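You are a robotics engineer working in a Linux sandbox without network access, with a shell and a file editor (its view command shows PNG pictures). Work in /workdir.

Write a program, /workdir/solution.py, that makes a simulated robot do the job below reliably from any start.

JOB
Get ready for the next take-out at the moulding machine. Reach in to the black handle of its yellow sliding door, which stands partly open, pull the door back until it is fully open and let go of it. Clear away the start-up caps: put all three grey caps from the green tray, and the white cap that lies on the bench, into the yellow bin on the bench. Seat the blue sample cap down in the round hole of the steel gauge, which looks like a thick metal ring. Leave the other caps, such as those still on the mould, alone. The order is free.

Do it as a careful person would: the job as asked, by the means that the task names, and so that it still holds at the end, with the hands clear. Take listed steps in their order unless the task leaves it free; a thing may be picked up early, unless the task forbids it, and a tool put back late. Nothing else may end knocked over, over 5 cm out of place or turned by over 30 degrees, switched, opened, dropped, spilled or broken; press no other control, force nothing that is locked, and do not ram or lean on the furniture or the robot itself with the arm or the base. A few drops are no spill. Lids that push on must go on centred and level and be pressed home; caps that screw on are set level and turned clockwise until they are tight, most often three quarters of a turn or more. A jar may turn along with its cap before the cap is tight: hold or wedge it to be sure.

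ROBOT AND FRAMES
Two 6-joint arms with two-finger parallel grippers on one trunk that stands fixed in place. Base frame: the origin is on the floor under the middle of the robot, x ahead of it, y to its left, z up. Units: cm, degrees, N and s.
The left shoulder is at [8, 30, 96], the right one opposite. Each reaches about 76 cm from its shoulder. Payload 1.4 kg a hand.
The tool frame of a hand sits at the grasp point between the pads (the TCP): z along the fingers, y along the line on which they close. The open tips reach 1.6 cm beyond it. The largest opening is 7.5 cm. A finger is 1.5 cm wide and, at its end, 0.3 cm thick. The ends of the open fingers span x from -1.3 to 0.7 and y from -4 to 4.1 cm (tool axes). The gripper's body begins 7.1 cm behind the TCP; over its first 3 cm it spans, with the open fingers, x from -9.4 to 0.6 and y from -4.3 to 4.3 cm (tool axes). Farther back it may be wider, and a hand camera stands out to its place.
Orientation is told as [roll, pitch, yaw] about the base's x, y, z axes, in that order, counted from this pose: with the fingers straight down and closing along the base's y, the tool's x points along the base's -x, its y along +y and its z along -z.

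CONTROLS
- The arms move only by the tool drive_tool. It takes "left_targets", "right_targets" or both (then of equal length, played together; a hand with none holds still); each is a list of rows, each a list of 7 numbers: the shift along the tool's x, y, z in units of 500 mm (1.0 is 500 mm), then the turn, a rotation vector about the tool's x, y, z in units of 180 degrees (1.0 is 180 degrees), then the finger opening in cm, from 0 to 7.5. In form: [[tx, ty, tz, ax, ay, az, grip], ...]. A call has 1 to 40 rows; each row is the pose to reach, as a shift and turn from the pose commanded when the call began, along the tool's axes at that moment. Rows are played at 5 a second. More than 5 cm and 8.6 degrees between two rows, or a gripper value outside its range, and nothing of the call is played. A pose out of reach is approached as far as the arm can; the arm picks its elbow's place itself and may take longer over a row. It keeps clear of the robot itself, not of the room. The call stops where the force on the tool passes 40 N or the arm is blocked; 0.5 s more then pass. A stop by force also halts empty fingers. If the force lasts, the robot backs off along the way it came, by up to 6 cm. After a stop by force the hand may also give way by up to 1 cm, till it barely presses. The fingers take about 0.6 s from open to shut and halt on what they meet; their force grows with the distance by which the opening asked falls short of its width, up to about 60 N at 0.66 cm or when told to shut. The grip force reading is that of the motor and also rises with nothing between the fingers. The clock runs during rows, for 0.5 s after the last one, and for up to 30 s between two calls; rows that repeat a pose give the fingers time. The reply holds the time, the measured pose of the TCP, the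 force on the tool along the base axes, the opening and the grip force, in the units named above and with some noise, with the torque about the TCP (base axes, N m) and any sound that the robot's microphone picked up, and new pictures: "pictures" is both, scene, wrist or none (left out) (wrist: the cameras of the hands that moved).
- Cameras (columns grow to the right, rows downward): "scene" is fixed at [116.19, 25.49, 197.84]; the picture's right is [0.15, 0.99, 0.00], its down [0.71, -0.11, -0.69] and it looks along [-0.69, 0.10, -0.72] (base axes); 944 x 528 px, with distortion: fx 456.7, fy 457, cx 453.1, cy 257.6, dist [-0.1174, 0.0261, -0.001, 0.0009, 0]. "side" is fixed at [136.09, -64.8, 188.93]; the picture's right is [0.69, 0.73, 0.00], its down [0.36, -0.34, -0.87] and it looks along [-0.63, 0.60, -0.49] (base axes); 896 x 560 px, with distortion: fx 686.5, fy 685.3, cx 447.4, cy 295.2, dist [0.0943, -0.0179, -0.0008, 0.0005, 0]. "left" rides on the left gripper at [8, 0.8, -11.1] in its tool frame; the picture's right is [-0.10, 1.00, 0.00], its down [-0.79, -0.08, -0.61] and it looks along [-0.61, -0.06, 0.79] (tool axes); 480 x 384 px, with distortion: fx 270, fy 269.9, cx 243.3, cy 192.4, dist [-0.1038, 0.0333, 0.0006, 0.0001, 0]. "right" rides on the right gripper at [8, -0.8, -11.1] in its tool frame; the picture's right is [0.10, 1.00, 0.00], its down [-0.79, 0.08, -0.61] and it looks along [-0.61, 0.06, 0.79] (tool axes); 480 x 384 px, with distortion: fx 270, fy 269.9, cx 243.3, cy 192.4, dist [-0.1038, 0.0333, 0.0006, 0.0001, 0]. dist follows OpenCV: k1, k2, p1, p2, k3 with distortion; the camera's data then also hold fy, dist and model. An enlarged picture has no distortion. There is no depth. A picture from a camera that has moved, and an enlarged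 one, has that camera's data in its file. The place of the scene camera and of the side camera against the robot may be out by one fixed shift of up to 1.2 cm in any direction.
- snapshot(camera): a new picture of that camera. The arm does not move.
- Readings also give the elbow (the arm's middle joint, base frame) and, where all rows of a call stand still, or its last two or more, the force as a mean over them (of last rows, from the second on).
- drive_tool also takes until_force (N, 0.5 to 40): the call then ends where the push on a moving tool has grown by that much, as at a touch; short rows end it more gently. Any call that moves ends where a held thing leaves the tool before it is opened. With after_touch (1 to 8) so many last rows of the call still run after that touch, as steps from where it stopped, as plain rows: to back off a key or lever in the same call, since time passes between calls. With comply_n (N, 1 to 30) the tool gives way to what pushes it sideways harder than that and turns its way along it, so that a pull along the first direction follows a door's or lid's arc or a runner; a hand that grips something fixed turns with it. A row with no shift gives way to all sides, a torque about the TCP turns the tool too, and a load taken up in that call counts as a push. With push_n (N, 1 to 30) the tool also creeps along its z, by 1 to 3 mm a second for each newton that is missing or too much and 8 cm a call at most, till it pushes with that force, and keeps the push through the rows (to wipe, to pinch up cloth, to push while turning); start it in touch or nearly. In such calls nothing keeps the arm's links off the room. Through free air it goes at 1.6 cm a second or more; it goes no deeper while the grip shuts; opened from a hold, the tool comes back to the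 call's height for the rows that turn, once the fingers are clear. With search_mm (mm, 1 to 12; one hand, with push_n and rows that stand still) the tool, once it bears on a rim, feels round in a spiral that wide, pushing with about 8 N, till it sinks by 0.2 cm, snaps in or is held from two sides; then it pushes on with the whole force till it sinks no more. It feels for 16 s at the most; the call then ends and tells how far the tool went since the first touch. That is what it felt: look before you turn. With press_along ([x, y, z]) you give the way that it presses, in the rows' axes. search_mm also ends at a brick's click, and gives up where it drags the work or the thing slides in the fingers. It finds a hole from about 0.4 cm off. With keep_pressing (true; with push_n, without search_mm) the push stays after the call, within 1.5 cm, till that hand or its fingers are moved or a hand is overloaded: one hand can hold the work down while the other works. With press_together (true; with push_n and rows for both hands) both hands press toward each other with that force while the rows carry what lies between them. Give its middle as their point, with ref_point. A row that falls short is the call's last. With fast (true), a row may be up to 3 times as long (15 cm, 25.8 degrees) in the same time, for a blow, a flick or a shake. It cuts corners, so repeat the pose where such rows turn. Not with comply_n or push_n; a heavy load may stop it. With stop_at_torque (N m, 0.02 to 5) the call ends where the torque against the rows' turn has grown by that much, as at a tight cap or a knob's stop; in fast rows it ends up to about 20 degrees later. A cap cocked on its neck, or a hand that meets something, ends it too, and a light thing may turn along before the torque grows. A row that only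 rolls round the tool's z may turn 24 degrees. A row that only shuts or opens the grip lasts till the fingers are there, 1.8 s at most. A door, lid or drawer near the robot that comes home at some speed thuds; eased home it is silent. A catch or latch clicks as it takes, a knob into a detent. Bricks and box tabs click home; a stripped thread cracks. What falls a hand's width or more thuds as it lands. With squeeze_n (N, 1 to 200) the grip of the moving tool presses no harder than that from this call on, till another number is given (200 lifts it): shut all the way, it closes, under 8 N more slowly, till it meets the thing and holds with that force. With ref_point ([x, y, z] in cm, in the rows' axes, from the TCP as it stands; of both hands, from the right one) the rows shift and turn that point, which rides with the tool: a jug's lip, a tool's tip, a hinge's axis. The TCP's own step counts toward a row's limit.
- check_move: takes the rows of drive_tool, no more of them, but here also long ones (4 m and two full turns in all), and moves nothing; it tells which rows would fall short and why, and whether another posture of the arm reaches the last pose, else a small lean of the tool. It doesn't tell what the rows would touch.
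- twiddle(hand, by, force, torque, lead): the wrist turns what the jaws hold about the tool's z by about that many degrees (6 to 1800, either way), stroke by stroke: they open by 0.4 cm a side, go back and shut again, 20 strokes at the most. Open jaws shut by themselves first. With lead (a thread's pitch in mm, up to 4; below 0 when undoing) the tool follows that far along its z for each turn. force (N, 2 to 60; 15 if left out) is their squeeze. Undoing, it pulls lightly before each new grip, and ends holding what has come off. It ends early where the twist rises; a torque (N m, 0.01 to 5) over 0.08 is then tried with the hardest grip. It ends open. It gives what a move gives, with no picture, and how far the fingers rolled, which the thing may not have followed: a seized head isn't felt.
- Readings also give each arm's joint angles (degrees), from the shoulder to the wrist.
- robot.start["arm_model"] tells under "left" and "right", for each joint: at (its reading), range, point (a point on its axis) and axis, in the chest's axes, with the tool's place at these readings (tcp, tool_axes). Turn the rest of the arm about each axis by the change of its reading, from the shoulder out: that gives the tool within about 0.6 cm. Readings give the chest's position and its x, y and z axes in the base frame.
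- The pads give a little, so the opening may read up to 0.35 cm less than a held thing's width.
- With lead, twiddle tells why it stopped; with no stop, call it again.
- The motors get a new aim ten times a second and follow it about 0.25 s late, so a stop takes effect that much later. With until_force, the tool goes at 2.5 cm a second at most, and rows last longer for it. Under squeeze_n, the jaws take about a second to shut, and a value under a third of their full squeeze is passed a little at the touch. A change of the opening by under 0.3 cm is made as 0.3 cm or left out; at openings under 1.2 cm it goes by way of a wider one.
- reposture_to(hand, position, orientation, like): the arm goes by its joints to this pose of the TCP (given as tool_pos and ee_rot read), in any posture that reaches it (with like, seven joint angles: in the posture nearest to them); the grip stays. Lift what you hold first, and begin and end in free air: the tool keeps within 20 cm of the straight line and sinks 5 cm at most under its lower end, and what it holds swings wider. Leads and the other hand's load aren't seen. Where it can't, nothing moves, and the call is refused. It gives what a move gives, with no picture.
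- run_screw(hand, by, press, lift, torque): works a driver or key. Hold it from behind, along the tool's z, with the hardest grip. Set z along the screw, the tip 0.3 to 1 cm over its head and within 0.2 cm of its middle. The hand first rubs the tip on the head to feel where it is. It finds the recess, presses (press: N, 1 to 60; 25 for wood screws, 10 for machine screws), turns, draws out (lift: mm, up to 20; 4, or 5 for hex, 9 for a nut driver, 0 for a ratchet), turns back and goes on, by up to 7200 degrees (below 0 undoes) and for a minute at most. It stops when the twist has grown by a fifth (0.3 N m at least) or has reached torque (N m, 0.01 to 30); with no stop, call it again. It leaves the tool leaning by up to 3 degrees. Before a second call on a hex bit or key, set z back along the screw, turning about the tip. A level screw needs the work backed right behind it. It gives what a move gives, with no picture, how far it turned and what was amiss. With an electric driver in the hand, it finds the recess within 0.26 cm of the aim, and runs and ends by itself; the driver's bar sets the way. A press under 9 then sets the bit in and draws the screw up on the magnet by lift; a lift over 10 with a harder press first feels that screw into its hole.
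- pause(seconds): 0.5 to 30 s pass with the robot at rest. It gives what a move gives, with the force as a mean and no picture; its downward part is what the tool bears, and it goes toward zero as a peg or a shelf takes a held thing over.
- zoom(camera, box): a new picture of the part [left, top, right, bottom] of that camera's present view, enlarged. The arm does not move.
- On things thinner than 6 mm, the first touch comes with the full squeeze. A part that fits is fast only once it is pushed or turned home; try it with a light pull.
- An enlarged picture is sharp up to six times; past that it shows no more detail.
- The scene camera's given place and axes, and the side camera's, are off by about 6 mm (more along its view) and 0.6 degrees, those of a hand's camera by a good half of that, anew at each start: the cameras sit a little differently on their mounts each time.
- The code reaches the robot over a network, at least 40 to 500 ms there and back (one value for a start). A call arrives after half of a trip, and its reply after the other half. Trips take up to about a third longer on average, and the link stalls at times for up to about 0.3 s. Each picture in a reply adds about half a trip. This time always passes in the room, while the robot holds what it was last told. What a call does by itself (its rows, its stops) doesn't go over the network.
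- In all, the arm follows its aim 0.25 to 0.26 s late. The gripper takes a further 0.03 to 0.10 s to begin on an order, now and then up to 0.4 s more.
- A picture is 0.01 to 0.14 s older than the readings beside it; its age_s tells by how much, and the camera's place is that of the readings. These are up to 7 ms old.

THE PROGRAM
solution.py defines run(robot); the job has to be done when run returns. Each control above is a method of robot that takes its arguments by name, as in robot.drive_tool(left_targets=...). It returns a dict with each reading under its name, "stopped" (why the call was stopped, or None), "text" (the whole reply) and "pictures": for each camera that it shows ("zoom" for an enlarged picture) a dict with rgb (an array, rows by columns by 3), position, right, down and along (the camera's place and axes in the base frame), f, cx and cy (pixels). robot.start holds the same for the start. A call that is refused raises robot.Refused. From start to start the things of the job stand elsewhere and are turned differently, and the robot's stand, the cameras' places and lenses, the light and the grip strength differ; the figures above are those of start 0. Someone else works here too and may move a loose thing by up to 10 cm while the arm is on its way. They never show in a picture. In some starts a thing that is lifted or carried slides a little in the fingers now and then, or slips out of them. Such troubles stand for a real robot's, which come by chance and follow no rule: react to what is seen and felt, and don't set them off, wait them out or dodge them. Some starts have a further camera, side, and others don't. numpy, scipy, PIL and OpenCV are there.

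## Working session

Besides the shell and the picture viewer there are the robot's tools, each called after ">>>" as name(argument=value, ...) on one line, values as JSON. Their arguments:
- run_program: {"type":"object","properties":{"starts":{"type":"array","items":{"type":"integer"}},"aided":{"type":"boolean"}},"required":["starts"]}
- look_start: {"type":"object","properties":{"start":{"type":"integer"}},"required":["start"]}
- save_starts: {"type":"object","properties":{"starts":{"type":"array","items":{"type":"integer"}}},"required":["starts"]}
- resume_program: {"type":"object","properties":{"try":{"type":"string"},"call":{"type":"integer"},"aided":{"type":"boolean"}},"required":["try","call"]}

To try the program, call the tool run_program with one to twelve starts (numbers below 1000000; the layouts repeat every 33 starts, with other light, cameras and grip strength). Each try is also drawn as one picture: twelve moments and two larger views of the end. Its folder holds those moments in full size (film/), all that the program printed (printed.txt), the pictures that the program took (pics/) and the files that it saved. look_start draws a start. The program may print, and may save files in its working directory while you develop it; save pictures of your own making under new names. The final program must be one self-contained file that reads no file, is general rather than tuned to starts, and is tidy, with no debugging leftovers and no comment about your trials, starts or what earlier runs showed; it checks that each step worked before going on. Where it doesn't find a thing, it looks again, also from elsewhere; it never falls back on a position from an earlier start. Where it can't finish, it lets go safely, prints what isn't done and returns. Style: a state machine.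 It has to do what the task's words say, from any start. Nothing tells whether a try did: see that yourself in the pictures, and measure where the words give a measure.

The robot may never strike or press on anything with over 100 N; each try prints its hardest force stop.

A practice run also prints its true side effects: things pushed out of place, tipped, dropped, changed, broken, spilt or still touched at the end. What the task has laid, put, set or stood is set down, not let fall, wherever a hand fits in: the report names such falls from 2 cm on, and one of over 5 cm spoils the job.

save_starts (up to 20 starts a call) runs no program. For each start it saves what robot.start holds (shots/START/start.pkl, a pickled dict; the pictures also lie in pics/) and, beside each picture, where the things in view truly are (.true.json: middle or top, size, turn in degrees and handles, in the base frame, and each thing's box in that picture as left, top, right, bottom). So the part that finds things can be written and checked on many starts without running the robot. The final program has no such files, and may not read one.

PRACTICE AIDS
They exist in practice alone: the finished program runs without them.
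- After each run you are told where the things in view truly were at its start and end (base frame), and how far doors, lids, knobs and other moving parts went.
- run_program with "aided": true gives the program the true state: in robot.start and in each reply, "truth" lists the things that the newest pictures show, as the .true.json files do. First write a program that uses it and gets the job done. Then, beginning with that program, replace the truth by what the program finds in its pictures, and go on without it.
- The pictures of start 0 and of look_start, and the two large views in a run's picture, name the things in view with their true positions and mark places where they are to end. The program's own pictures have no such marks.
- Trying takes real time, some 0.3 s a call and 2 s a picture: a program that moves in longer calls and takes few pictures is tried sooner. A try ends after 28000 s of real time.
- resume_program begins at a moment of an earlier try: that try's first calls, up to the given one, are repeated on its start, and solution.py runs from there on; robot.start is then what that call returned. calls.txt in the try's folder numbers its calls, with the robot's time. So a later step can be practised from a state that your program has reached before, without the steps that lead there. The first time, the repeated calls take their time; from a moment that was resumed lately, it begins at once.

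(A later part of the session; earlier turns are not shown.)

>>> run_program(starts=[49,50,51,53,54,56,57,59,60,63,65,88], aided=false)

```text
start 49: the program ran to its end; ended at 374 s after 157 calls; force stops 0; side effects: none; picture: runs/023_start49/film.png
truly, at the start (base frame, cm): yellow safety door middle [1.4, 65.6, 151.0], slid to 50.0 (shut 0.0, open 82.0); ribbed cap middle [42.0, 22.6, 75.7], turned 0.0 degrees; yellow regrind bin middle [58.0, -4.9, 79.0], turned 0.0 degrees; ribbed cap middle [48.5, 22.9, 75.7], turned 40.0 degrees; ribbed cap middle [42.2, 16.1, 75.7], turned 80.0 degrees; ribbed cap middle [30.4, 40.1, 75.3], turned 66.0 degrees; bore of the cup gauge top [54.0, 36.1, 74.4], turned 0.0 degrees; ribbed cap middle [28.6, 2.8, 75.3], turned -138.0 degrees; cup gauge middle [54.0, 36.1, 75.0], turned 0.0 degrees; green cap tray middle [52.0, 17.1, 75.7], turned 0.0 degrees; left bench drawer middle [60.0, 3.3, 61.6], slid to 0.0 (shut 0.0, open 36.0)
truly, at the end (base frame, cm): yellow safety door middle [-30.6, 65.6, 151.0], slid to 82.0 (shut 0.0, open 82.0); ribbed cap middle [61.4, -0.6, 75.7], turned -75.0 degrees; yellow regrind bin middle [58.0, -4.9, 79.0], turned 0.0 degrees; ribbed cap middle [53.1, -1.0, 75.7], turned 51.0 degrees; ribbed cap middle [53.0, -9.7, 75.7], turned 94.0 degrees; ribbed cap middle [54.0, 35.9, 75.8], turned 18.0 degrees; bore of the cup gauge top [54.0, 35.9, 74.4], turned 0.0 degrees; ribbed cap middle [63.3, -8.8, 75.7], turned -126.0 degrees
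truly, parts that move: yellow safety door slides from 0 (shut) to 820 (open) mm: 500 at the start, 500 to 820 on the way, 820 at the end; left bench drawer slides from 0 (shut) to 360 (open) mm: 0 at the start, 0 to 0 on the way, 0 at the end; bench scale tare button slides from 0 (shut) to 2 (open) mm: -0 at the start, -0 to -0 on the way, -0 at the end

start 50: the program ran to its end; ended at 387 s after 152 calls; force stops 0; side effects: none; picture: runs/023_start50/film.png
truly, at the start (base frame, cm): yellow safety door middle [6.4, 55.6, 151.0], slid to 50.0 (shut 0.0, open 82.0); ribbed cap middle [47.0, 11.7, 75.7], turned 0.0 degrees; yellow regrind bin middle [63.0, -15.8, 79.0], turned 0.0 degrees; ribbed cap middle [53.5, 12.0, 75.7], turned 40.0 degrees; ribbed cap middle [47.2, 5.2, 75.7], turned 80.0 degrees; ribbed cap middle [43.2, 37.3, 75.3], turned 149.0 degrees; bore of the cup gauge top [59.0, 25.2, 74.4], turned 0.0 degrees; ribbed cap middle [41.6, -14.5, 75.3], turned 66.0 degrees; cup gauge middle [59.0, 25.2, 75.0], turned 0.0 degrees; green cap tray middle [57.0, 6.2, 75.7], turned 0.0 degrees; left bench drawer middle [65.0, -6.7, 61.6], slid to 0.0 (shut 0.0, open 36.0)
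truly, at the end (base frame, cm): yellow safety door middle [-25.6, 55.6, 151.0], slid to 82.0 (shut 0.0, open 82.0); ribbed cap middle [68.2, -19.0, 75.7], turned 16.0 degrees; yellow regrind bin middle [63.0, -15.8, 79.0], turned 0.0 degrees; ribbed cap middle [58.8, -11.5, 75.7], turned 20.0 degrees; ribbed cap middle [57.7, -18.9, 75.7], turned 131.0 degrees; ribbed cap middle [58.9, 25.5, 75.8], turned 147.0 degrees; bore of the cup gauge top [59.0, 25.5, 74.4], turned 0.0 degrees; ribbed cap middle [65.2, -11.9, 75.7], turned -10.0 degrees
truly, parts that move: yellow safety door slides from 0 (shut) to 820 (open) mm: 500 at the start, 500 to 820 on the way, 820 at the end; left bench drawer slides from 0 (shut) to 360 (open) mm: 0 at the start, 0 to 0 on the way, 0 at the end; bench scale tare button slides from 0 (shut) to 2 (open) mm: -0 at the start, -0 to -0 on the way, -0 at the end

start 51: the program ran to its end; ended at 362 s after 157 calls; force stops 0; side effects: none; picture: runs/023_start51/film.png
truly, at the start (base frame, cm): yellow safety door middle [1.4, 65.6, 151.0], slid to 50.0 (shut 0.0, open 82.0); ribbed cap middle [36.7, 32.5, 75.7], turned 0.0 degrees; yellow regrind bin middle [62.9, -3.1, 79.0], turned 60.0 degrees; ribbed cap middle [43.2, 32.8, 75.7], turned 40.0 degrees; ribbed cap middle [36.9, 26.0, 75.7], turned 80.0 degrees; ribbed cap middle [37.8, 55.3, 75.3], turned 110.0 degrees; bore of the cup gauge top [48.7, 46.0, 74.4], turned 0.0 degrees; ribbed cap middle [28.6, 11.4, 75.3], turned 16.0 degrees; green cap tray middle [46.7, 27.0, 75.7], turned 0.0 degrees; cup gauge middle [48.7, 46.0, 75.0], turned 0.0 degrees; left bench drawer middle [60.0, 3.3, 61.6], slid to 0.0 (shut 0.0, open 36.0)
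truly, at the end (base frame, cm): yellow safety door middle [-30.6, 65.6, 151.0], slid to 82.0 (shut 0.0, open 82.0); ribbed cap middle [61.7, -1.6, 75.7], turned -46.0 degrees; yellow regrind bin middle [62.9, -3.1, 79.0], turned 60.0 degrees; ribbed cap middle [65.8, 2.5, 75.7], turned 6.0 degrees; ribbed cap middle [58.5, -8.2, 75.7], turned 105.0 degrees; ribbed cap middle [48.7, 46.0, 75.8], turned 31.0 degrees; bore of the cup gauge top [48.7, 45.9, 74.4], turned 0.0 degrees; ribbed cap middle [65.0, -8.5, 75.7], turned 159.0 degrees; green cap tray middle [46.7, 27.0, 75.7], turned 0.0 degrees
truly, parts that move: yellow safety door slides from 0 (shut) to 820 (open) mm: 500 at the start, 500 to 820 on the way, 820 at the end; left bench drawer slides from 0 (shut) to 360 (open) mm: 0 at the start, 0 to 0 on the way, 0 at the end; bench scale tare button slides from 0 (shut) to 2 (open) mm: -0 at the start, -0 to -0 on the way, -0 at the end

start 53: the program ran to its end; ended at 360 s after 155 calls; force stops 0; side effects: none; picture: runs/023_start53/film.png
truly, at the start (base frame, cm): yellow safety door middle [1.4, 70.6, 151.0], slid to 50.0 (shut 0.0, open 82.0); ribbed cap middle [42.0, 26.9, 75.7], turned 0.0 degrees; yellow regrind bin middle [58.0, -0.6, 79.0], turned 0.0 degrees; ribbed cap middle [48.5, 27.2, 75.7], turned 40.0 degrees; ribbed cap middle [42.2, 20.4, 75.7], turned 80.0 degrees; ribbed cap middle [43.4, 50.0, 75.3], turned 133.0 degrees; bore of the cup gauge top [54.0, 40.4, 74.4], turned 0.0 degrees; ribbed cap middle [34.9, -3.4, 75.3], turned 50.0 degrees; green cap tray middle [52.0, 21.4, 75.7], turned 0.0 degrees; cup gauge middle [54.0, 40.4, 75.0], turned 0.0 degrees; left bench drawer middle [60.0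, 8.3, 61.6], slid to 0.0 (shut 0.0, open 36.0)
truly, at the end (base frame, cm): yellow safety door middle [-30.6, 70.6, 151.0], slid to 82.0 (shut 0.0, open 82.0); ribbed cap middle [63.9, 3.6, 75.7], turned -88.0 degrees; yellow regrind bin middle [58.0, -0.6, 79.0], turned 0.0 degrees; ribbed cap middle [52.6, 3.7, 75.7], turned 43.0 degrees; ribbed cap middle [52.5, -3.3, 75.7], turned 93.0 degrees; ribbed cap middle [53.9, 40.8, 75.8], turned 125.0 degrees; bore of the cup gauge top [53.8, 40.8, 74.4], turned 0.0 degrees; ribbed cap middle [64.1, -4.0, 75.7], turned 85.0 degrees
truly, parts that move: yellow safety door slides from 0 (shut) to 820 (open) mm: 500 at the start, 500 to 820 on the way, 820 at the end; left bench drawer slides from 0 (shut) to 360 (open) mm: 0 at the start, 0 to 0 on the way, 0 at the end; bench scale tare button slides from 0 (shut) to 2 (open) mm: -0 at the start, -0 to -0 on the way, -0 at the end

start 54: the program ran to its end; ended at 419 s after 155 calls; force stops 0; side effects: none; picture: runs/023_start54/film.png
truly, at the start (base frame, cm): yellow safety door middle [1.4, 70.6, 151.0], slid to 50.0 (shut 0.0, open 82.0); ribbed cap middle [42.0, 27.4, 75.7], turned 0.0 degrees; yellow regrind bin middle [58.0, -0.1, 79.0], turned 0.0 degrees; ribbed cap middle [48.5, 27.7, 75.7], turned 40.0 degrees; ribbed cap middle [42.2, 20.9, 75.7], turned 80.0 degrees; ribbed cap middle [41.8, 49.1, 75.3], turned 83.0 degrees; bore of the cup gauge top [54.0, 40.9, 74.4], turned 0.0 degrees; ribbed cap middle [35.8, 3.1, 75.3], turned -173.0 degrees; green cap tray middle [52.0, 21.9, 75.7], turned 0.0 degrees; cup gauge middle [54.0, 40.9, 75.0], turned 0.0 degrees; left bench drawer middle [60.0, 8.3, 61.6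], slid to 0.0 (shut 0.0, open 36.0)
truly, at the end (base frame, cm): yellow safety door middle [-30.6, 70.6, 151.0], slid to 82.0 (shut 0.0, open 82.0); ribbed cap middle [62.8, 3.9, 75.7], turned -78.0 degrees; yellow regrind bin middle [58.0, -0.1, 79.0], turned 0.0 degrees; ribbed cap middle [52.6, 4.3, 75.7], turned 41.0 degrees; ribbed cap middle [52.7, -3.1, 75.7], turned 94.0 degrees; ribbed cap middle [54.0, 40.8, 75.8], turned 60.0 degrees; bore of the cup gauge top [54.0, 40.8, 74.4], turned 0.0 degrees; ribbed cap middle [63.2, -4.1, 75.7], turned -144.0 degrees
truly, parts that move: yellow safety door slides from 0 (shut) to 820 (open) mm: 500 at the start, 500 to 820 on the way, 820 at the end; left bench drawer slides from 0 (shut) to 360 (open) mm: 0 at the start, 0 to 0 on the way, 0 at the end; bench scale tare button slides from 0 (shut) to 2 (open) mm: -0 at the start, -0 to -0 on the way, -0 at the end

start 56: the program ran to its end; ended at 350 s after 153 calls; force stops 0; side effects: none; picture: runs/023_start56/film.png
truly, at the start (base frame, cm): yellow safety door middle [1.4, 70.6, 151.0], slid to 50.0 (shut 0.0, open 82.0); ribbed cap middle [38.5, 37.5, 75.7], turned 0.0 degrees; yellow regrind bin middle [60.1, 4.5, 79.0], turned -81.0 degrees; ribbed cap middle [45.0, 37.8, 75.7], turned 40.0 degrees; ribbed cap middle [38.7, 31.0, 75.7], turned 80.0 degrees; ribbed cap middle [38.6, 54.3, 75.3], turned -98.0 degrees; bore of the cup gauge top [50.5, 51.0, 74.4], turned 0.0 degrees; ribbed cap middle [42.8, 3.8, 75.3], turned 80.0 degrees; green cap tray middle [48.5, 32.0, 75.7], turned 0.0 degrees; cup gauge middle [50.5, 51.0, 75.0], turned 0.0 degrees; left bench drawer middle [60.0, 8.3, 61.6], slid to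 0.0 (shut 0.0, open 36.0)
truly, at the end (base frame, cm): yellow safety door middle [-30.6, 70.6, 151.0], slid to 82.0 (shut 0.0, open 82.0); ribbed cap middle [63.4, 10.0, 75.7], turned -91.0 degrees; yellow regrind bin middle [60.1, 4.5, 79.0], turned -81.0 degrees; ribbed cap middle [55.6, 10.7, 75.7], turned 37.0 degrees; ribbed cap middle [57.7, -1.6, 75.7], turned 80.0 degrees; ribbed cap middle [50.5, 50.9, 75.8], turned -119.0 degrees; bore of the cup gauge top [50.5, 51.0, 74.4], turned 0.0 degrees; ribbed cap middle [56.8, 5.1, 75.7], turned 113.0 degrees; green cap tray middle [48.5, 32.0, 75.7], turned 0.0 degrees
truly, parts that move: yellow safety door slides from 0 (shut) to 820 (open) mm: 500 at the start, 500 to 820 on the way, 820 at the end; left bench drawer slides from 0 (shut) to 360 (open) mm: 0 at the start, 0 to 0 on the way, 0 at the end; bench scale tare button slides from 0 (shut) to 2 (open) mm: -0 at the start, -0 to -0 on the way, -0 at the end

start 57: the program ran to its end; ended at 353 s after 159 calls; force stops 0; side effects: none; picture: runs/023_start57/film.png
truly, at the start (base frame, cm): yellow safety door middle [1.4, 70.6, 151.0], slid to 50.0 (shut 0.0, open 82.0); ribbed cap middle [45.9, 37.5, 75.7], turned 0.0 degrees; yellow regrind bin middle [57.6, 8.9, 79.0], turned 179.0 degrees; ribbed cap middle [52.4, 37.8, 75.7], turned 40.0 degrees; ribbed cap middle [46.1, 31.0, 75.7], turned 80.0 degrees; ribbed cap middle [48.0, 51.7, 75.3], turned -26.0 degrees; bore of the cup gauge top [57.9, 51.0, 74.4], turned 0.0 degrees; ribbed cap middle [35.8, 20.5, 75.3], turned -165.0 degrees; green cap tray middle [55.9, 32.0, 75.7], turned 0.0 degrees; cup gauge middle [57.9, 51.0, 75.0], turned 0.0 degrees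; left bench drawer middle [60.0, 8.3, 61.6], slid to 0.0 (shut 0.0, open 36.0)
truly, at the end (base frame, cm): yellow safety door middle [-30.6, 70.6, 151.0], slid to 82.0 (shut 0.0, open 82.0); ribbed cap middle [64.5, 13.6, 75.7], turned -99.0 degrees; yellow regrind bin middle [57.7, 8.9, 79.0], turned 179.0 degrees; ribbed cap middle [51.9, 13.6, 75.7], turned 36.0 degrees; ribbed cap middle [51.1, 7.8, 75.7], turned 75.0 degrees; ribbed cap middle [57.9, 50.9, 75.8], turned -39.0 degrees; bore of the cup gauge top [57.9, 50.9, 74.4], turned 0.0 degrees; ribbed cap middle [58.8, 12.3, 75.7], turned -167.0 degrees; green cap tray middle [55.9, 32.0, 75.7], turned 0.0 degrees
truly, parts that move: yellow safety door slides from 0 (shut) to 820 (open) mm: 500 at the start, 500 to 820 on the way, 820 at the end; left bench drawer slides from 0 (shut) to 360 (open) mm: 0 at the start, 0 to 0 on the way, 0 at the end; mould cleaner spray button slides from 0 (shut) to 3 (open) mm: -0 at the start, -0 to -0 on the way, -0 at the end

start 59: the program ran to its end; ended at 356 s after 151 calls; force stops 0; side effects: none; picture: runs/023_start59/film.png
truly, at the start (base frame, cm): yellow safety door middle [1.4, 70.6, 151.0], slid to 50.0 (shut 0.0, open 82.0); ribbed cap middle [37.8, 37.5, 75.7], turned 0.0 degrees; yellow regrind bin middle [59.0, 5.4, 79.0], turned 87.0 degrees; ribbed cap middle [44.3, 37.8, 75.7], turned 40.0 degrees; ribbed cap middle [38.0, 31.0, 75.7], turned 80.0 degrees; ribbed cap middle [31.4, 48.8, 75.3], turned 173.0 degrees; bore of the cup gauge top [49.8, 51.0, 74.4], turned 0.0 degrees; ribbed cap middle [30.5, 13.9, 75.3], turned -172.0 degrees; green cap tray middle [47.8, 32.0, 75.7], turned 0.0 degrees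; cup gauge middle [49.8, 51.0, 75.0], turned 0.0 degrees; left bench drawer middle [60.0, 8.3, 61.6], slid to 0.0 (shut 0.0, open 36.0)
truly, at the end (base frame, cm): yellow safety door middle [-30.6, 70.6, 151.0], slid to 82.0 (shut 0.0, open 82.0); ribbed cap middle [55.8, 12.0, 75.7], turned -54.0 degrees; yellow regrind bin middle [59.0, 5.4, 79.0], turned 87.0 degrees; ribbed cap middle [55.3, 6.1, 75.7], turned 27.0 degrees; ribbed cap middle [56.4, 0.5, 75.7], turned 64.0 degrees; ribbed cap middle [49.8, 51.0, 75.8], turned 167.0 degrees; bore of the cup gauge top [49.8, 51.0, 74.4], turned 0.0 degrees; ribbed cap middle [63.5, 11.3, 75.7], turned 172.0 degrees; green cap tray middle [47.8, 32.0, 75.7], turned 0.0 degrees
truly, parts that move: yellow safety door slides from 0 (shut) to 820 (open) mm: 500 at the start, 500 to 820 on the way, 820 at the end; left bench drawer slides from 0 (shut) to 360 (open) mm: 0 at the start, 0 to 0 on the way, 0 at the end; bench scale tare button slides from 0 (shut) to 2 (open) mm: -0 at the start, -0 to -0 on the way, -0 at the end

start 60: the program ran to its end; ended at 371 s after 156 calls; force stops 0; side effects: none; picture: runs/023_start60/film.png
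truly, at the start (base frame, cm): yellow safety door middle [1.4, 65.6, 151.0], slid to 50.0 (shut 0.0, open 82.0); ribbed cap middle [31.1, 32.5, 75.7], turned 0.0 degrees; yellow regrind bin middle [59.9, -0.3, 79.0], turned 160.0 degrees; ribbed cap middle [37.6, 32.8, 75.7], turned 40.0 degrees; ribbed cap middle [31.3, 26.0, 75.7], turned 80.0 degrees; ribbed cap middle [39.0, 56.6, 75.3], turned 97.0 degrees; bore of the cup gauge top [43.1, 46.0, 74.4], turned 0.0 degrees; ribbed cap middle [31.4, -1.6, 75.3], turned 42.0 degrees; green cap tray middle [41.1, 27.0, 75.7], turned 0.0 degrees; cup gauge middle [43.1, 46.0, 75.0], turned 0.0 degrees; left bench drawer middle [60.0, 3.3, 61.6], slid to 0.0 (shut 0.0, open 36.0)
truly, at the end (base frame, cm): yellow safety door middle [-30.6, 65.6, 151.0], slid to 82.0 (shut 0.0, open 82.0); ribbed cap middle [58.9, -4.6, 75.7], turned 11.0 degrees; yellow regrind bin middle [59.9, -0.3, 79.0], turned 160.0 degrees; ribbed cap middle [54.3, 0.3, 75.7], turned 7.0 degrees; ribbed cap middle [63.6, 2.8, 75.7], turned -47.0 degrees; ribbed cap middle [43.1, 45.9, 75.8], turned 21.0 degrees; bore of the cup gauge top [43.1, 45.9, 74.4], turned 0.0 degrees; ribbed cap middle [56.4, 5.6, 75.7], turned 79.0 degrees; green cap tray middle [41.1, 27.0, 75.7], turned 0.0 degrees; cup gauge middle [43.1, 45.9, 75.0], turned 0.0 degrees
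truly, parts that move: yellow safety door slides from 0 (shut) to 820 (open) mm: 500 at the start, 500 to 820 on the way, 820 at the end; left bench drawer slides from 0 (shut) to 360 (open) mm: 0 at the start, 0 to 0 on the way, 0 at the end; bench scale tare button slides from 0 (shut) to 2 (open) mm: -0 at the start, -0 to -0 on the way, -0 at the end

start 63: the program ran to its end; ended at 372 s after 156 calls; force stops 0; side effects: none; picture: runs/023_start63/film.png
truly, at the start (base frame, cm): yellow safety door middle [1.4, 70.6, 151.0], slid to 50.0 (shut 0.0, open 82.0); ribbed cap middle [46.5, 37.5, 75.7], turned 0.0 degrees; yellow regrind bin middle [61.5, 2.9, 79.0], turned -165.0 degrees; ribbed cap middle [53.0, 37.8, 75.7], turned 40.0 degrees; ribbed cap middle [46.7, 31.0, 75.7], turned 80.0 degrees; ribbed cap middle [34.1, 53.7, 75.3], turned -7.0 degrees; bore of the cup gauge top [58.5, 51.0, 74.4], turned 0.0 degrees; ribbed cap middle [37.1, 11.3, 75.3], turned 16.0 degrees; green cap tray middle [56.5, 32.0, 75.7], turned 0.0 degrees; cup gauge middle [58.5, 51.0, 75.0], turned 0.0 degrees; left bench drawer middle [60.0, 8.3, 61.6], slid to 0.0 (shut 0.0, open 36.0)
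truly, at the end (base frame, cm): yellow safety door middle [-30.6, 70.6, 151.0], slid to 82.0 (shut 0.0, open 82.0); ribbed cap middle [65.2, 7.9, 75.7], turned -89.0 degrees; yellow regrind bin middle [61.5, 2.9, 79.0], turned -165.0 degrees; ribbed cap middle [54.9, 5.5, 75.7], turned 39.0 degrees; ribbed cap middle [57.2, -0.8, 75.7], turned 88.0 degrees; ribbed cap middle [58.5, 51.0, 75.8], turned -16.0 degrees; bore of the cup gauge top [58.5, 51.0, 74.4], turned 0.0 degrees; ribbed cap middle [60.5, 3.9, 75.7], turned -30.0 degrees
truly, parts that move: yellow safety door slides from 0 (shut) to 820 (open) mm: 500 at the start, 500 to 820 on the way, 820 at the end; left bench drawer slides from 0 (shut) to 360 (open) mm: 0 at the start, 0 to 0 on the way, 0 at the end; mould cleaner spray button slides from 0 (shut) to 3 (open) mm: -0 at the start, -0 to -0 on the way, -0 at the end

start 65: the program ran to its end; ended at 355 s after 153 calls; force stops 0; side effects: none; picture: runs/023_start65/film.png
truly, at the start (base frame, cm): yellow safety door middle [6.4, 70.6, 151.0], slid to 50.0 (shut 0.0, open 82.0); ribbed cap middle [47.0, 26.2, 75.7], turned 0.0 degrees; yellow regrind bin middle [63.0, -1.3, 79.0], turned 0.0 degrees; ribbed cap middle [53.5, 26.5, 75.7], turned 40.0 degrees; ribbed cap middle [47.2, 19.7, 75.7], turned 80.0 degrees; ribbed cap middle [47.3, 45.4, 75.3], turned -168.0 degrees; bore of the cup gauge top [59.0, 39.7, 74.4], turned 0.0 degrees; ribbed cap middle [46.1, 2.2, 75.3], turned 153.0 degrees; green cap tray middle [57.0, 20.7, 75.7], turned 0.0 degrees; cup gauge middle [59.0, 39.7, 75.0], turned 0.0 degrees; left bench drawer middle [65.0, 8.3, 61.6], slid to 0.0 (shut 0.0, open 36.0)
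truly, at the end (base frame, cm): yellow safety door middle [-25.6, 70.6, 151.0], slid to 82.0 (shut 0.0, open 82.0); ribbed cap middle [68.0, 1.7, 75.7], turned -1.0 degrees; yellow regrind bin middle [63.0, -1.3, 79.0], turned 0.0 degrees; ribbed cap middle [60.4, 1.7, 75.7], turned 45.0 degrees; ribbed cap middle [59.0, -5.9, 75.7], turned 81.0 degrees; ribbed cap middle [59.0, 39.8, 75.8], turned -170.0 degrees; bore of the cup gauge top [58.9, 39.8, 74.4], turned 0.0 degrees; ribbed cap middle [66.9, -5.5, 75.7], turned -157.0 degrees
truly, parts that move: yellow safety door slides from 0 (shut) to 820 (open) mm: 500 at the start, 500 to 820 on the way, 820 at the end; left bench drawer slides from 0 (shut) to 360 (open) mm: 0 at the start, 0 to 0 on the way, 0 at the end; bench scale tare button slides from 0 (shut) to 2 (open) mm: -0 at the start, -0 to -0 on the way, -0 at the end

start 88: the program ran to its end; ended at 344 s after 150 calls; force stops 0; side effects: none; picture: runs/023_start88/film.png
truly, at the start (base frame, cm): yellow safety door middle [1.4, 70.6, 151.0], slid to 50.0 (shut 0.0, open 82.0); ribbed cap middle [47.4, 37.5, 75.7], turned 0.0 degrees; yellow regrind bin middle [75.8, 6.1, 79.0], turned 152.0 degrees; ribbed cap middle [53.9, 37.8, 75.7], turned 40.0 degrees; ribbed cap middle [47.6, 31.0, 75.7], turned 80.0 degrees; ribbed cap middle [46.8, 61.3, 75.3], turned 162.0 degrees; bore of the cup gauge top [59.4, 51.0, 74.4], turned 0.0 degrees; ribbed cap middle [41.3, -0.7, 75.3], turned 113.0 degrees; green cap tray middle [57.4, 32.0, 75.7], turned 0.0 degrees; cup gauge middle [59.4, 51.0, 75.0], turned 0.0 degrees; left bench drawer middle [60.0, 8.3, 61.6], slid to 0.0 (shut 0.0, open 36.0)
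truly, at the end (base frame, cm): yellow safety door middle [-30.6, 70.6, 151.0], slid to 82.0 (shut 0.0, open 82.0); ribbed cap middle [68.7, 4.6, 75.7], turned 52.0 degrees; yellow regrind bin middle [75.0, 6.5, 79.0], turned 153.0 degrees; ribbed cap middle [75.0, 4.8, 75.7], turned 83.0 degrees; ribbed cap middle [75.0, 9.5, 78.3], turned 53.0 degrees; ribbed cap middle [59.3, 51.2, 75.8], turned 103.0 degrees; bore of the cup gauge top [59.3, 51.1, 74.4], turned 0.0 degrees; ribbed cap middle [76.1, 11.3, 75.7], turned 126.0 degrees
truly, parts that move: yellow safety door slides from 0 (shut) to 820 (open) mm: 500 at the start, 500 to 820 on the way, 820 at the end; left bench drawer slides from 0 (shut) to 360 (open) mm: 0 at the start, 0 to 0 on the way, 0 at the end; bench scale tare button slides from 0 (shut) to 2 (open) mm: -0 at the start, -0 to -0 on the way, -0 at the end; right bench drawer slides from 0 (shut) to 360 (open) mm: 0 at the start, 0 to 0 on the way, 0 at the end; mould cleaner spray button slides from 0 (shut) to 3 (open) mm: -0 at the start, -0 to -0 on the way, -0 at the end
```

```bash
cd /workdir; cp solution.py /tmp/sol_v1_ok.py; for d in runs/023_*; do echo "$d: $(ls $d/pics | grep -c side) side pics; $(cat $d/printed.txt | tr '\n' ';')"; done
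```

```text
runs/023_start49: 2 side pics; 
runs/023_start50: 2 side pics; 
runs/023_start51: 2 side pics; 
runs/023_start53: 2 side pics; 
runs/023_start54: 2 side pics; 
runs/023_start56: 2 side pics; 
runs/023_start57: 2 side pics; 
runs/023_start59: 2 side pics; 
runs/023_start60: 2 side pics; 
runs/023_start63: 2 side pics; 
runs/023_start65: 2 side pics; 
runs/023_start88: 2 side pics; 
```

View /workdir/runs/023_start88/film.png

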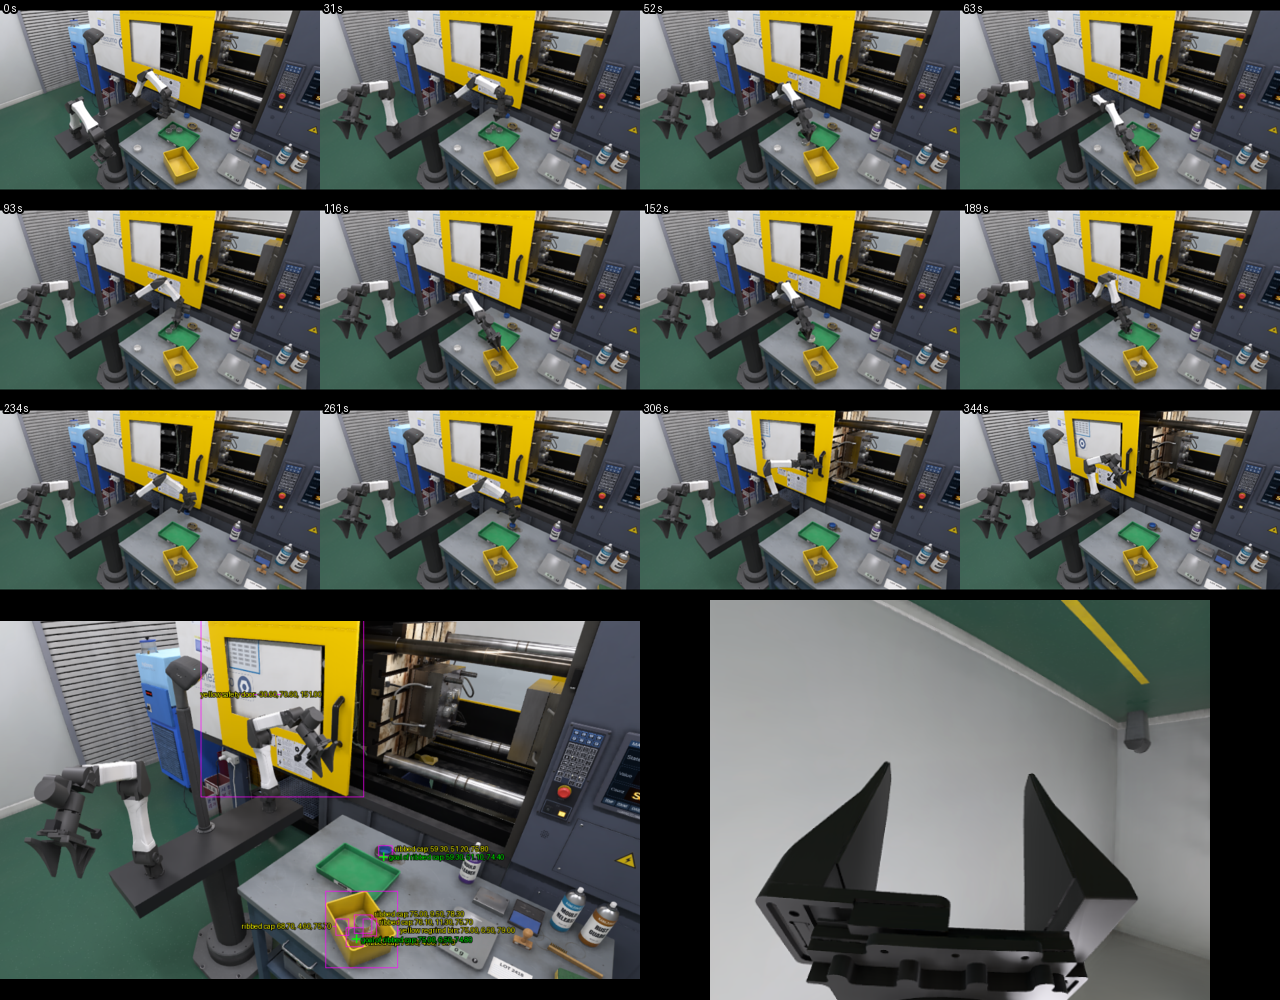

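```bash
cd /workdir; for s in $(ls shots | sort -n); do echo -n "$s:$(ls shots/$s/pics | grep -c 'side.png') "; done; echo; for d in runs/022_* runs/018_*; do echo -n "$(basename $d):$(ls $d/pics | grep -c side) "; done; echo; cat parts/2_vision.py
```

```text
0:1 1:1 2:1 3:1 4:1 5:1 6:1 7:1 8:1 9:1 10:1 11:1 12:1 13:1 14:1 15:1 16:1 17:1 18:1 19:1 20:1 21:1 22:1 23:1 24:1 25:1 26:1 27:1 28:1 29:1 30:1 31:1 32:1 
022_start34:2 022_start38:2 022_start39:2 022_start40:2 022_start41:2 022_start42:2 022_start44:2 022_start46:2 022_start48:2 022_start55:2 022_start58:2 022_start62:2 018_start1:2 018_start12:2 018_start19:2 018_start2:2 018_start22:2 018_start25:2 018_start28:2 018_start29:2 018_start4:2 018_start9:2 


# ----------------------------------------------------------------------------- the filter

class Belief:
    """Small corrections to all frames, with their joint covariance."""

    def __init__(self):
        self.mean, self.cov = np.zeros(0), np.zeros((0, 0))

    def grow(self, spreads):
        """Add corrections with these standard deviations; gives their slots."""
        slots = len(self.mean) + np.arange(len(spreads))
        self.mean, self.cov = np.pad(self.mean, (0, len(slots))), np.pad(self.cov, (0, len(slots)))
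        self.cov[slots, slots] = np.square(spreads)
        return slots

    def forget(self, slots):
        self.mean[slots] = self.cov[slots] = self.cov[:, slots] = 0


class Frame:
    """A pose in its parent's frame: a nominal one, and a shift and turn that the filter estimates."""

    colour = None

    def __init__(self, belief, nominal, shift=0.0, degrees=0.0, parent=None):
        self.belief, self.slot = belief, belief.grow(np.zeros(6))
        self.reset(nominal, shift, degrees, parent)

    def reset(self, nominal, shift=0.0, degrees=0.0, parent=None):
        self.nominal, self.parent = nominal, parent
        self.belief.forget(self.slot)
        self.loosen(shift, degrees)

    def loosen(self, shift=0.0, degrees=0.0):
        self.belief.cov[self.slot, self.slot] += np.r_[shift * np.ones(3), np.radians(degrees) * np.ones(3)] ** 2

    def correction(self):
        values = self.belief.mean[self.slot]
        return pose(values[:3], cv2.Rodrigues(values[3:])[0])

    @property
    def own(self):
        return self.nominal @ self.correction()

    @property
    def pose(self):
        return self.parent.pose @ self.own if self.parent else self.own

    @property
    def place(self):
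        return place(self.pose)

    def slots(self):
        return np.r_[self.slot, self.parent.slots()] if self.parent else self.slot


class Hand(Frame):
    """A hand's true pose.  Each joint stands off its reading by a fixed offset and by some play that comes and goes."""

    OFFSETS = np.array([0.5, 0.7, 0.5, 2.5, 1.3, 1.3])      # usual sizes in degrees
    PLAY = np.array([0.15, 0.15, 0.12, 1.1, 0.6, 0.45])

    def __init__(self, belief, arm):
        super().__init__(belief, pose((0, 0, -0.3)), 0.2, 0.2)
        self.arm, self.side = arm, arm.side
        self.offsets, self.play, self.stand = (belief.grow(spreads) for spreads in (self.OFFSETS, self.PLAY, [0.3] * 3))
        self.lever = place(tool_pose(self.side, arm.joints + np.eye(6))) - place(tool_pose(self.side, arm.joints))

    def errors(self):
        """The joints' errors and the shift of the whole arm, which makes up for the offsets in the home posture."""
        mean = self.belief.mean
        return mean[self.offsets] + mean[self.play], mean[self.stand] - mean[self.offsets] @ self.lever

    def pose_at(self, q):
        """Where the hand is when its joints read q."""
        turns, shift = self.errors()
        return shifted(tool_pose(self.side, q + turns), shift) @ self.own

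    def links_at(self, q):
        turns, shift = self.errors()
        return link_balls(self.side, q + turns) + shift

    def joints_for(self, T):
        """What the joints read when the hand is at T."""
        turns, shift = self.errors()
        return solve_arm(self.side, shifted(T @ inverse(self.own), -shift)) - turns

    @property
    def pose(self):
        return self.pose_at(self.arm.joints)

    def slots(self):
        return np.r_[self.slot, self.offsets, self.play, self.stand]

    def forget_play(self):
        self.belief.forget(self.play)
        self.belief.cov[self.play, self.play] = self.PLAY ** 2


COLOURS = {"tray": "green", "bin": "yellow", "blue": "blue"}


class Thing(Frame):
    """Something with a shape; its frame lies in the middle of its underside."""

    def __init__(self, belief, kind, shape, *args, **kwargs):
        super().__init__(belief, *args, **kwargs)
        self.kind, self.shape = kind, shape
        self.lost = False       # a camera should have seen it at its place, and did not
        self.seen = False       # the newest picture showed it
        self.fallen = False     # it slipped from a hand, and may lie either way up
        self.witnesses = set()  # the cameras that have seen it

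    @property
    def colour(self):
        return COLOURS.get(self.kind)

    @property
    def doubtful(self):
        return self.shape is CAP and len(self.witnesses) < 2 and not self.fallen

    def holds(self, point, margin=0.0):
        """Whether a point lies within the outer wall, seen from above."""
        return self.shape.beyond(carry(inverse(self.pose), np.atleast_2d(point)))[0] < margin


# ----------------------------------------------------------------------------- pictures

def camera_pose(picture):
    return pose(picture["position"], Rotation.from_matrix(
        np.c_[picture["right"], picture["down"], picture["along"]]).as_matrix())


def sample(image, pixels):
    """Values of an image at pixel places of any array shape; zero outside."""
    grid = pixels.astype(np.float32).reshape(-1, pixels.shape[-2], 2)
    return cv2.remap(image, grid, None, cv2.INTER_LINEAR).reshape(pixels.shape[:-1] + image.shape[2:])


def ramp(value, low, high):
    return np.clip((value - low) / (high - low), 0, 1)


def tint(rgb, colour):
    """How clearly pixels have a colour, from 0 to 1."""
    red, green, blue = np.moveaxis(np.log(rgb + 8), -1, 0)
    if colour == "yellow":
        return ramp(green - blue, 0.3, 0.6) * ramp(red - green, -0.2, -0.05)
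    if colour == "green":
        return ramp(green - red, 0.2, 0.45) * ramp(green - blue, 0.0, 0.15)
    return ramp(blue - red, 0.4, 0.7) * ramp(blue - green, 0.15, 0.35)


def grain(image, blur, weak):
    """The direction of the edges at each pixel, as a vector at twice its angle; short where they are weak."""
    soft = np.sqrt(image)
    gx, gy = cv2.Sobel(soft, -1, 1, 0, scale=1 / 8), cv2.Sobel(soft, -1, 0, 1, scale=1 / 8)
    tensor = np.stack([(gx * gx - gy * gy).sum(-1), (2 * gx * gy).sum(-1), (gx * gx + gy * gy).sum(-1)], -1)
    tensor = cv2.GaussianBlur(tensor, (0, 0), blur)
    return tensor[..., :2] / (tensor[..., 2:] + weak)


class View:
    """A picture with its camera, and a mask of the parts that the robot does not hide."""

    def __init__(self, picture, camera):
        self.camera = camera
        self.focal = np.array([picture["f"], picture.get("fy", picture["f"])], float)
        self.centre = np.array([picture["cx"], picture["cy"]], float)
        self.lens = np.array(picture.get("dist", np.zeros(5)), float)
        self.image = cv2.GaussianBlur(np.asarray(picture["rgb"], np.float32), (0, 0), 0.8)
        self.grain = grain(self.image, 1.0, 0.01)
        self.free = np.ones(self.image.shape[:2], np.float32)

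    def project(self, points):
        """Pixel places of points in the base frame; far outside for points behind the camera."""
        local = carry(inverse(self.camera.pose), points)
        depth = np.maximum(local[..., 2], 0.05)
        x, y = local[..., 0] / depth, local[..., 1] / depth
        k1, k2, p1, p2, _ = self.lens
        r2 = np.minimum(x * x + y * y, 2.5)
        gain = 1 + r2 * (k1 + r2 * k2)
        bent = np.stack([x * gain + p1 * 2 * np.clip(x * y, -2, 2) + p2 * (r2 + 2 * np.minimum(x * x, 2.5)),
                         y * gain + p2 * 2 * np.clip(x * y, -2, 2) + p1 * (r2 + 2 * np.minimum(y * y, 2.5))], -1)
        return np.clip(bent * self.focal + self.centre, -9000, 9000)

    def scale(self, point):
        """Pixels to the centimetre at a point."""
        return self.focal[0] / length(point - place(self.camera.pose))

    def shows(self, points):
        return sample(self.free, self.project(points)) > 0.99

    def hide(self, corners, margin):
        """Mask a convex piece, widened by a margin in cm."""
        if (carry(inverse(self.camera.pose), corners)[:, 2] > 0.5).all():
            hull = cv2.convexHull(np.round(self.project(corners)).astype(np.int32))
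            cv2.fillConvexPoly(self.free, hull, 0)
            cv2.polylines(self.free, [hull], True, 0, int(2 * margin * self.scale(corners.mean(0))) + 1)

    def from_above(self, height, area, cell):
        """The picture and its mask, laid out on a level plane: rows along x, columns along y."""
        x, y = np.meshgrid(np.arange(area[0], area[1], cell), np.arange(area[2], area[3], cell), indexing="ij")
        pixels = self.project(np.stack([x, y, np.full_like(x, height)], -1))
        return sample(self.image, pixels), (sample(self.free, pixels) > 0.99).astype(np.float32)


# ----------------------------------------------------------------------------- finding things

class Plan:
    """The directions of a picture's edges and its colours, as if all lay on one level plane."""

    def __init__(self, view, height, area, cell):
        image, free = view.from_above(height, area, cell / 2)
        self.image, self.free = image[::2, ::2], cv2.erode(free, np.ones((5, 5), np.uint8))[::2, ::2]
        self.grain = grain(cv2.GaussianBlur(image, (0, 0), 0.7), 1.2, 0.02)[::2, ::2] * self.free[..., None]
        self.corner, self.cell = np.array([area[0], area[2]]), cell

    def total(self, layer, points, weights):
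        """For each cell, the weighted mean of a layer over points set off from it."""
        cells = points[:, :2] / self.cell
        reach = int(np.abs(cells).max()) + 2
        kernel, whole = np.zeros((2 * reach + 1,) * 2, np.float32), np.floor(cells).astype(int)
        for step in ((0, 0), (0, 1), (1, 0), (1, 1)):
            share = (1 - np.abs(cells - whole - step)).prod(1)
            np.add.at(kernel, tuple((whole + step + reach).T), weights * share / len(points))
        return cv2.filter2D(np.ascontiguousarray(layer, np.float32), -1, kernel, borderType=cv2.BORDER_CONSTANT)

    def outline(self, points, normals):
        """For each cell, how well the edges round it follow an outline; one at best."""
        double = 2 * np.arctan2(normals[:, 0], normals[:, 1])
        fit = self.total(self.grain[..., 0], points, np.cos(double)) + self.total(self.grain[..., 1], points, np.sin(double))
        return fit / np.maximum(self.total(self.free, points, 1.0), 0.65)

    def ring(self, radius):
        normals = spin(2, np.arange(0, 360, 3.0))[..., 0]
        return self.outline(radius * normals, normals)

    def peaks(self, score, least, spacing):
        """Places (x, y) of the best cells, best first."""
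        score, found = score.copy(), []
        while score.max() > least and len(found) < 20:
            i, j = np.unravel_index(score.argmax(), score.shape)
            found.append(self.corner + self.cell * np.array([i, j]))
            cv2.circle(score, (int(j), int(i)), int(spacing / self.cell), -1, -1)
        return found


def find_box(view, shape, colour, area):
    """The rough pose of the tray or the bin, by the colour and edges of its rim; None if not seen."""
    image, free = view.from_above(BENCH + shape.height, area, 1.0)
    patch = cv2.blur(tint(image, colour) * free * ramp(image.max(-1), 30, 70), (15, 15))
    if patch.max() < 0.25:
        return None
    best = (0.0, None)
    for _ in range(2):
        i, j = np.unravel_index(patch.argmax(), patch.shape)
        cv2.circle(patch, (int(j), int(i)), 25, 0, -1)
        x, y = area[0] + i, area[2] + j
        plan = Plan(view, BENCH + shape.height, (x - 32, x + 32, y - 32, y + 32), 0.5)
        coloured, rim = tint(plan.image, colour) * plan.free, shape.plan - shape.wall / 2 * shape.outward
        for heading in np.arange(0, 180, 3.0):
            R = spin(2, heading)
            seen = np.maximum(plan.total(plan.free, rim @ R.T, 1.0), 0.5)
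            score = plan.outline(rim @ R.T, shape.outward @ R.T) * (plan.total(coloured, rim @ R.T, 1.0) / seen) ** 2
            if score.max() > best[0]:
                best = (score.max(), pose((*plan.peaks(score, 0, 99)[0], BENCH), R))
        if best[0] > 0.55 or patch.max() < 0.25:
            break
    return best[1] if best[0] > 0.3 else None


def find_rounds(view, area):
    """Candidates for the gauge and for caps: lists of places (x, y)."""
    top, face, foot = (Plan(view, BENCH + z, area, 0.25) for z in (CAP.height + 0.2, GAUGE.height, 0.25))
    gauges = (face.ring(4.55) + face.ring(2.98)) * 0.42 + foot.ring(4.6) * 0.16
    caps = top.ring(2.75) * 0.75 + foot.ring(2.78) * 0.25
    return face.peaks(gauges, 0.45, 6.0), top.peaks(caps, 0.42, 1.2)


def cap_colour(view, T):
    """Blue or plain for a cap at this pose; None if that spot has another colour."""
    points = carry(T, np.vstack([CAP.plan[::2] * share for share in (0.35, 0.65, 0.85)]) + CAP.height * UP)
    rgb = sample(view.image, view.project(points))[view.shows(points)]
    if len(rgb) < 15 or tint(rgb, "green").mean() > 0.6 or tint(rgb, "yellow").mean() > 0.6:
        return None
    return "blue" if tint(rgb, "blue").mean() > 0.25 else "plain"


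# ----------------------------------------------------------------------------- fitting edges

def facing(view, thing):
    """For each edge point, how far its wall faces the camera: from -1 to 1."""
    sight = carry(inverse(thing.pose), place(view.camera.pose)[None]) - thing.shape.points
    return (sight * thing.shape.normals).sum(1) / length(sight[:, :2])


def visible_edges(view, thing, others):
    """Which edge points of a thing the view can show."""
    eye, points = place(view.camera.pose), carry(thing.pose, thing.shape.points)
    ok = ((thing.shape.kinds != FOOT) | (facing(view, thing) > 0.2)) & view.shows(points)
    for other in others:
        if other is not thing and ok.any():
            start, end = carry(inverse(other.pose), points), carry(inverse(other.pose), eye[None])
            rise = np.maximum(end[:, 2] - start[:, 2], 0.1)
            under, over = (np.clip((z - start[:, 2]) / rise, 0, 1) for z in (0, other.shape.height))
            beyond = other.shape.beyond(start + np.linspace(under, over, 8)[..., None] * (end - start))
            ok &= ~((beyond.min(0) < 0.2) & (beyond.max(0) > -other.shape.wall - 0.2) & (over > 0.004))
            if under.max() > 0:
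                ok &= ~((beyond[0] < 0) & (under > 0))
    return ok


class Trace:
    """Chosen edge points of a thing in a picture: their pixel places, outward normals and half band widths."""

    def __init__(self, view, thing, chosen):
        shape, T = thing.shape, thing.pose
        self.view, self.colour, self.kind, points = view, thing.colour, shape.kinds[0], shape.points[chosen]
        self.pixels = view.project(carry(T, points))
        along = view.project(carry(T, points + 0.05 * shape.tangents[chosen])) - self.pixels
        outward = view.project(carry(T, points + 0.05 * shape.normals[chosen])) - self.pixels
        normals = along[:, ::-1] * (1, -1) / (length(along)[:, None] + 1e-9)
        across, widths = (outward * normals).sum(1), shape.widths[chosen]
        self.normals = normals * np.where(across < 0, -1, 1)[:, None]
        self.half = np.where(widths > 0, np.maximum(np.abs(across) * widths * 10, 0.9), 0)[:, None]
        self.outmost = ((shape.kinds == FOOT) | (facing(view, thing) < 0.05))[chosen, None]
        wall = ((view.project(carry(T, points - UP)) - self.pixels) * self.normals).sum(1)
        self.over_wall = ~self.outmost & (wall[:, None] > 4.5)

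    def spots(self, offsets):
        return self.pixels[:, None] + offsets[..., None] * self.normals[:, None]

    def colours(self, offsets):
        sideways = (self.normals[:, ::-1] * (1, -1))[:, None]
        return sum(sample(self.view.image, self.spots(offsets) + k * sideways) for k in (-1.5, 0, 1.5)) / 3

    def contrast(self, offsets, span):
        outer, inner = self.colours(offsets + span), self.colours(offsets - span)
        if self.kind == DARK:
            return 60 * np.maximum(np.log((outer.max(-1) + 10) / (inner.max(-1) + 10)), 0) * ramp(inner.max(-1), 150, 90)
        if self.kind == PAINT:
            return np.maximum((inner - outer) @ (0.5, 0.5, -1.0), 0)
        return length(outer - inner)

    def plausible(self, offsets, span):
        """Whether the thing's colour lies inside an edge at these offsets, and ends or goes on outside as it should."""
        if not self.colour:
            return 1.0
        inner, outer = (tint(self.colours(offsets + self.half + side * (span + 1.5)), self.colour) for side in (-1, 1))
        return inner * np.where(self.outmost, 1 - outer, np.where(self.over_wall, outer, 1))

    def match(self, reach):
        """Seek each edge point along its normal: the places found, and weights from 0 to 1."""
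        offsets = reach[:, None] * np.linspace(-1, 1, 25)
        span = np.maximum(reach[:, None] / 24, 0.7)
        strength = (sum(np.sqrt(self.contrast(offsets + side * self.half, span) + 2) for side in (-1, 1)) / 2) ** 2 - 2
        strength *= sample(self.view.free, self.spots(offsets)) > 0.99
        gate = self.plausible(offsets, span) * np.ones_like(strength)
        rows, best = np.arange(len(reach)), np.argmax(strength * gate * np.exp(-np.linspace(-1, 1, 25) ** 2), 1)
        near = np.clip(best[:, None] + np.arange(-3, 4), 1, 23)
        top = near[rows, strength[rows[:, None], near].argmax(1)]
        before, peak, after = (strength[rows, top + k] for k in (-1, 0, 1))
        fraction = np.clip((before - after) / (2 * np.minimum(before + after - 2 * peak, -1e-3)), -1, 1)
        found = offsets[rows, top] + fraction * reach / 12
        weights = np.maximum(peak, 0) / (peak + 8) * gate[rows, best] * (peak >= np.maximum(before, after))
        return self.spots(found[:, None])[:, 0], weights

    def agreement(self):
        """For each edge point, how well the picture's edges run along it there: one at best, zero by chance."""
        x, y = self.normals.T
        fit = sum((sample(self.view.grain, self.spots(side * self.half))[:, 0] * np.c_[x * x - y * y, 2 * x * y]).sum(1)
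                  for side in (-1, 1)) / 2
        return fit * np.ravel(0.4 + 0.6 * self.plausible(0 * self.half, 0.7))


class Fit:
    """One update of the belief from one picture.  It changes the mean; keep() or undo() ends it."""

    def __init__(self, view, things, others=()):
        self.view, self.things, self.others, self.belief = view, things, others, view.camera.belief
        self.prior = self.belief.mean.copy()
        slots = np.unique(np.concatenate([frame.slots() for frame in (view.camera, *things)]))
        self.slots = slots[self.belief.cov[slots, slots] > 0]
        self.information = np.zeros((len(self.slots),) * 2)
        self.quality, self.footing, self.share = (dict.fromkeys(things, 0.0) for _ in range(3))

    def pixels(self, chosen):
        return self.view.project(np.vstack([carry(thing.pose, thing.shape.points[ok]) for thing, ok in chosen.items()]))

    def slopes(self, chosen, normals):
        """How far the chosen edge points move along their normals with each of the corrections."""
        mean, pixels, columns = self.belief.mean, self.pixels(chosen), []
        for slot in self.slots:
            mean[slot] += 1e-4
            columns.append(((self.pixels(chosen) - pixels) * normals).sum(1) / 1e-4)
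            mean[slot] -= 1e-4
        return np.array(columns).T

    def solve(self, slope, miss, weights, reach):
        """Move the mean so that edge points meet the targets that they now miss."""
        mean, slots = self.belief.mean, self.slots
        at_prior, left = miss - slope @ (mean - self.prior)[slots], miss
        for share in (1.0, 0.6, 0.35, 0.25):
            trust = weights / (1 + (left / np.maximum(share * reach, 0.6)) ** 2) ** 2
            self.information = slope.T @ (trust[:, None] * slope)
            self.pull = -np.linalg.solve(np.eye(len(slots)) + self.information @ self.belief.cov[np.ix_(slots, slots)],
                                         slope.T @ (trust * at_prior))
            change = self.belief.cov[:, slots] @ self.pull
            left = at_prior + slope @ change[slots]
        mean[:] = self.prior + change

    def surprise(self):
        """How unlikely the change was beforehand, as a squared number of standard deviations."""
        return float(self.pull @ (self.belief.mean - self.prior)[self.slots])

    def seed(self, sightings):
        """Start from rough poses at which things were found in this picture."""
        chosen, targets, normals = {}, [], []
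        for thing, T in sightings.items():
            points = carry(T, thing.shape.points)
            chosen[thing] = (thing.shape.kinds == RIM) & self.view.shows(points)
            targets.append(self.view.project(points[chosen[thing]]))
            along = self.view.project(points + 0.05 * thing.shape.tangents @ axes(T).T)[chosen[thing]] - targets[-1]
            normals.append(along[:, ::-1] * (1, -1) / (length(along)[:, None] + 1e-9))
        weights = np.concatenate([np.full(ok.sum(), (0.8 / self.view.scale(thing.place)) ** 2) for thing, ok in chosen.items()])
        targets, normals = np.vstack(targets), np.vstack(normals)
        for _ in range(3):
            self.solve(self.slopes(chosen, normals), ((self.pixels(chosen) - targets) * normals).sum(1), weights, 999)
        return self

    def refine(self, most=45.0, rounds=7):
        """Follow the edges in the picture, seeking each first as far as it is uncertain, up to so many pixels."""
        for share in np.linspace(1, 0, rounds) ** 2:
            chosen = {thing: ok for thing in self.things if (ok := visible_edges(self.view, thing, self.others)).sum() > 5}
            if not chosen:
                break
            traces = [Trace(self.view, thing, ok) for thing, ok in chosen.items()]
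            normals = np.vstack([trace.normals for trace in traces])
            slope = self.slopes(chosen, normals)
            spread = np.sqrt(np.abs((slope @ self.belief.cov[np.ix_(self.slots, self.slots)] * slope).sum(1)))
            reach = 2 + share * np.minimum(3 * spread, most)
            parts = np.split(reach, np.cumsum([len(trace.pixels) for trace in traces])[:-1])
            targets, weights = map(np.concatenate, zip(*(trace.match(part) for trace, part in zip(traces, parts))))
            weights *= np.concatenate([np.where(thing.shape.kinds[ok] == FOOT, 0.6 if thing.colour else 0.3, 1.0)
                                       for thing, ok in chosen.items()]) / (1.5 + (0.2 * reach) ** 2)
            self.solve(slope, ((self.pixels(chosen) - targets) * normals).sum(1), weights, reach)
        for thing, ok in chosen.items():
            fit, main = Trace(self.view, thing, ok).agreement(), thing.shape.kinds[ok] != FOOT
            self.share[thing] = main.sum() / (thing.shape.kinds != FOOT).sum()
            self.quality[thing], self.footing[thing] = (fit[part].mean() if part.any() else 0.0 for part in (main, ~main))
        return self

    def keep(self):
        cov, slots = self.belief.cov, self.slots
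        gain = np.linalg.solve(np.eye(len(slots)) + self.information @ cov[np.ix_(slots, slots)], self.information)
        cov -= cov[:, slots] @ gain @ cov[slots]
        cov[:] = (cov + cov.T) / 2

    def undo(self):
        self.belief.mean[:len(self.prior)] = self.prior
```

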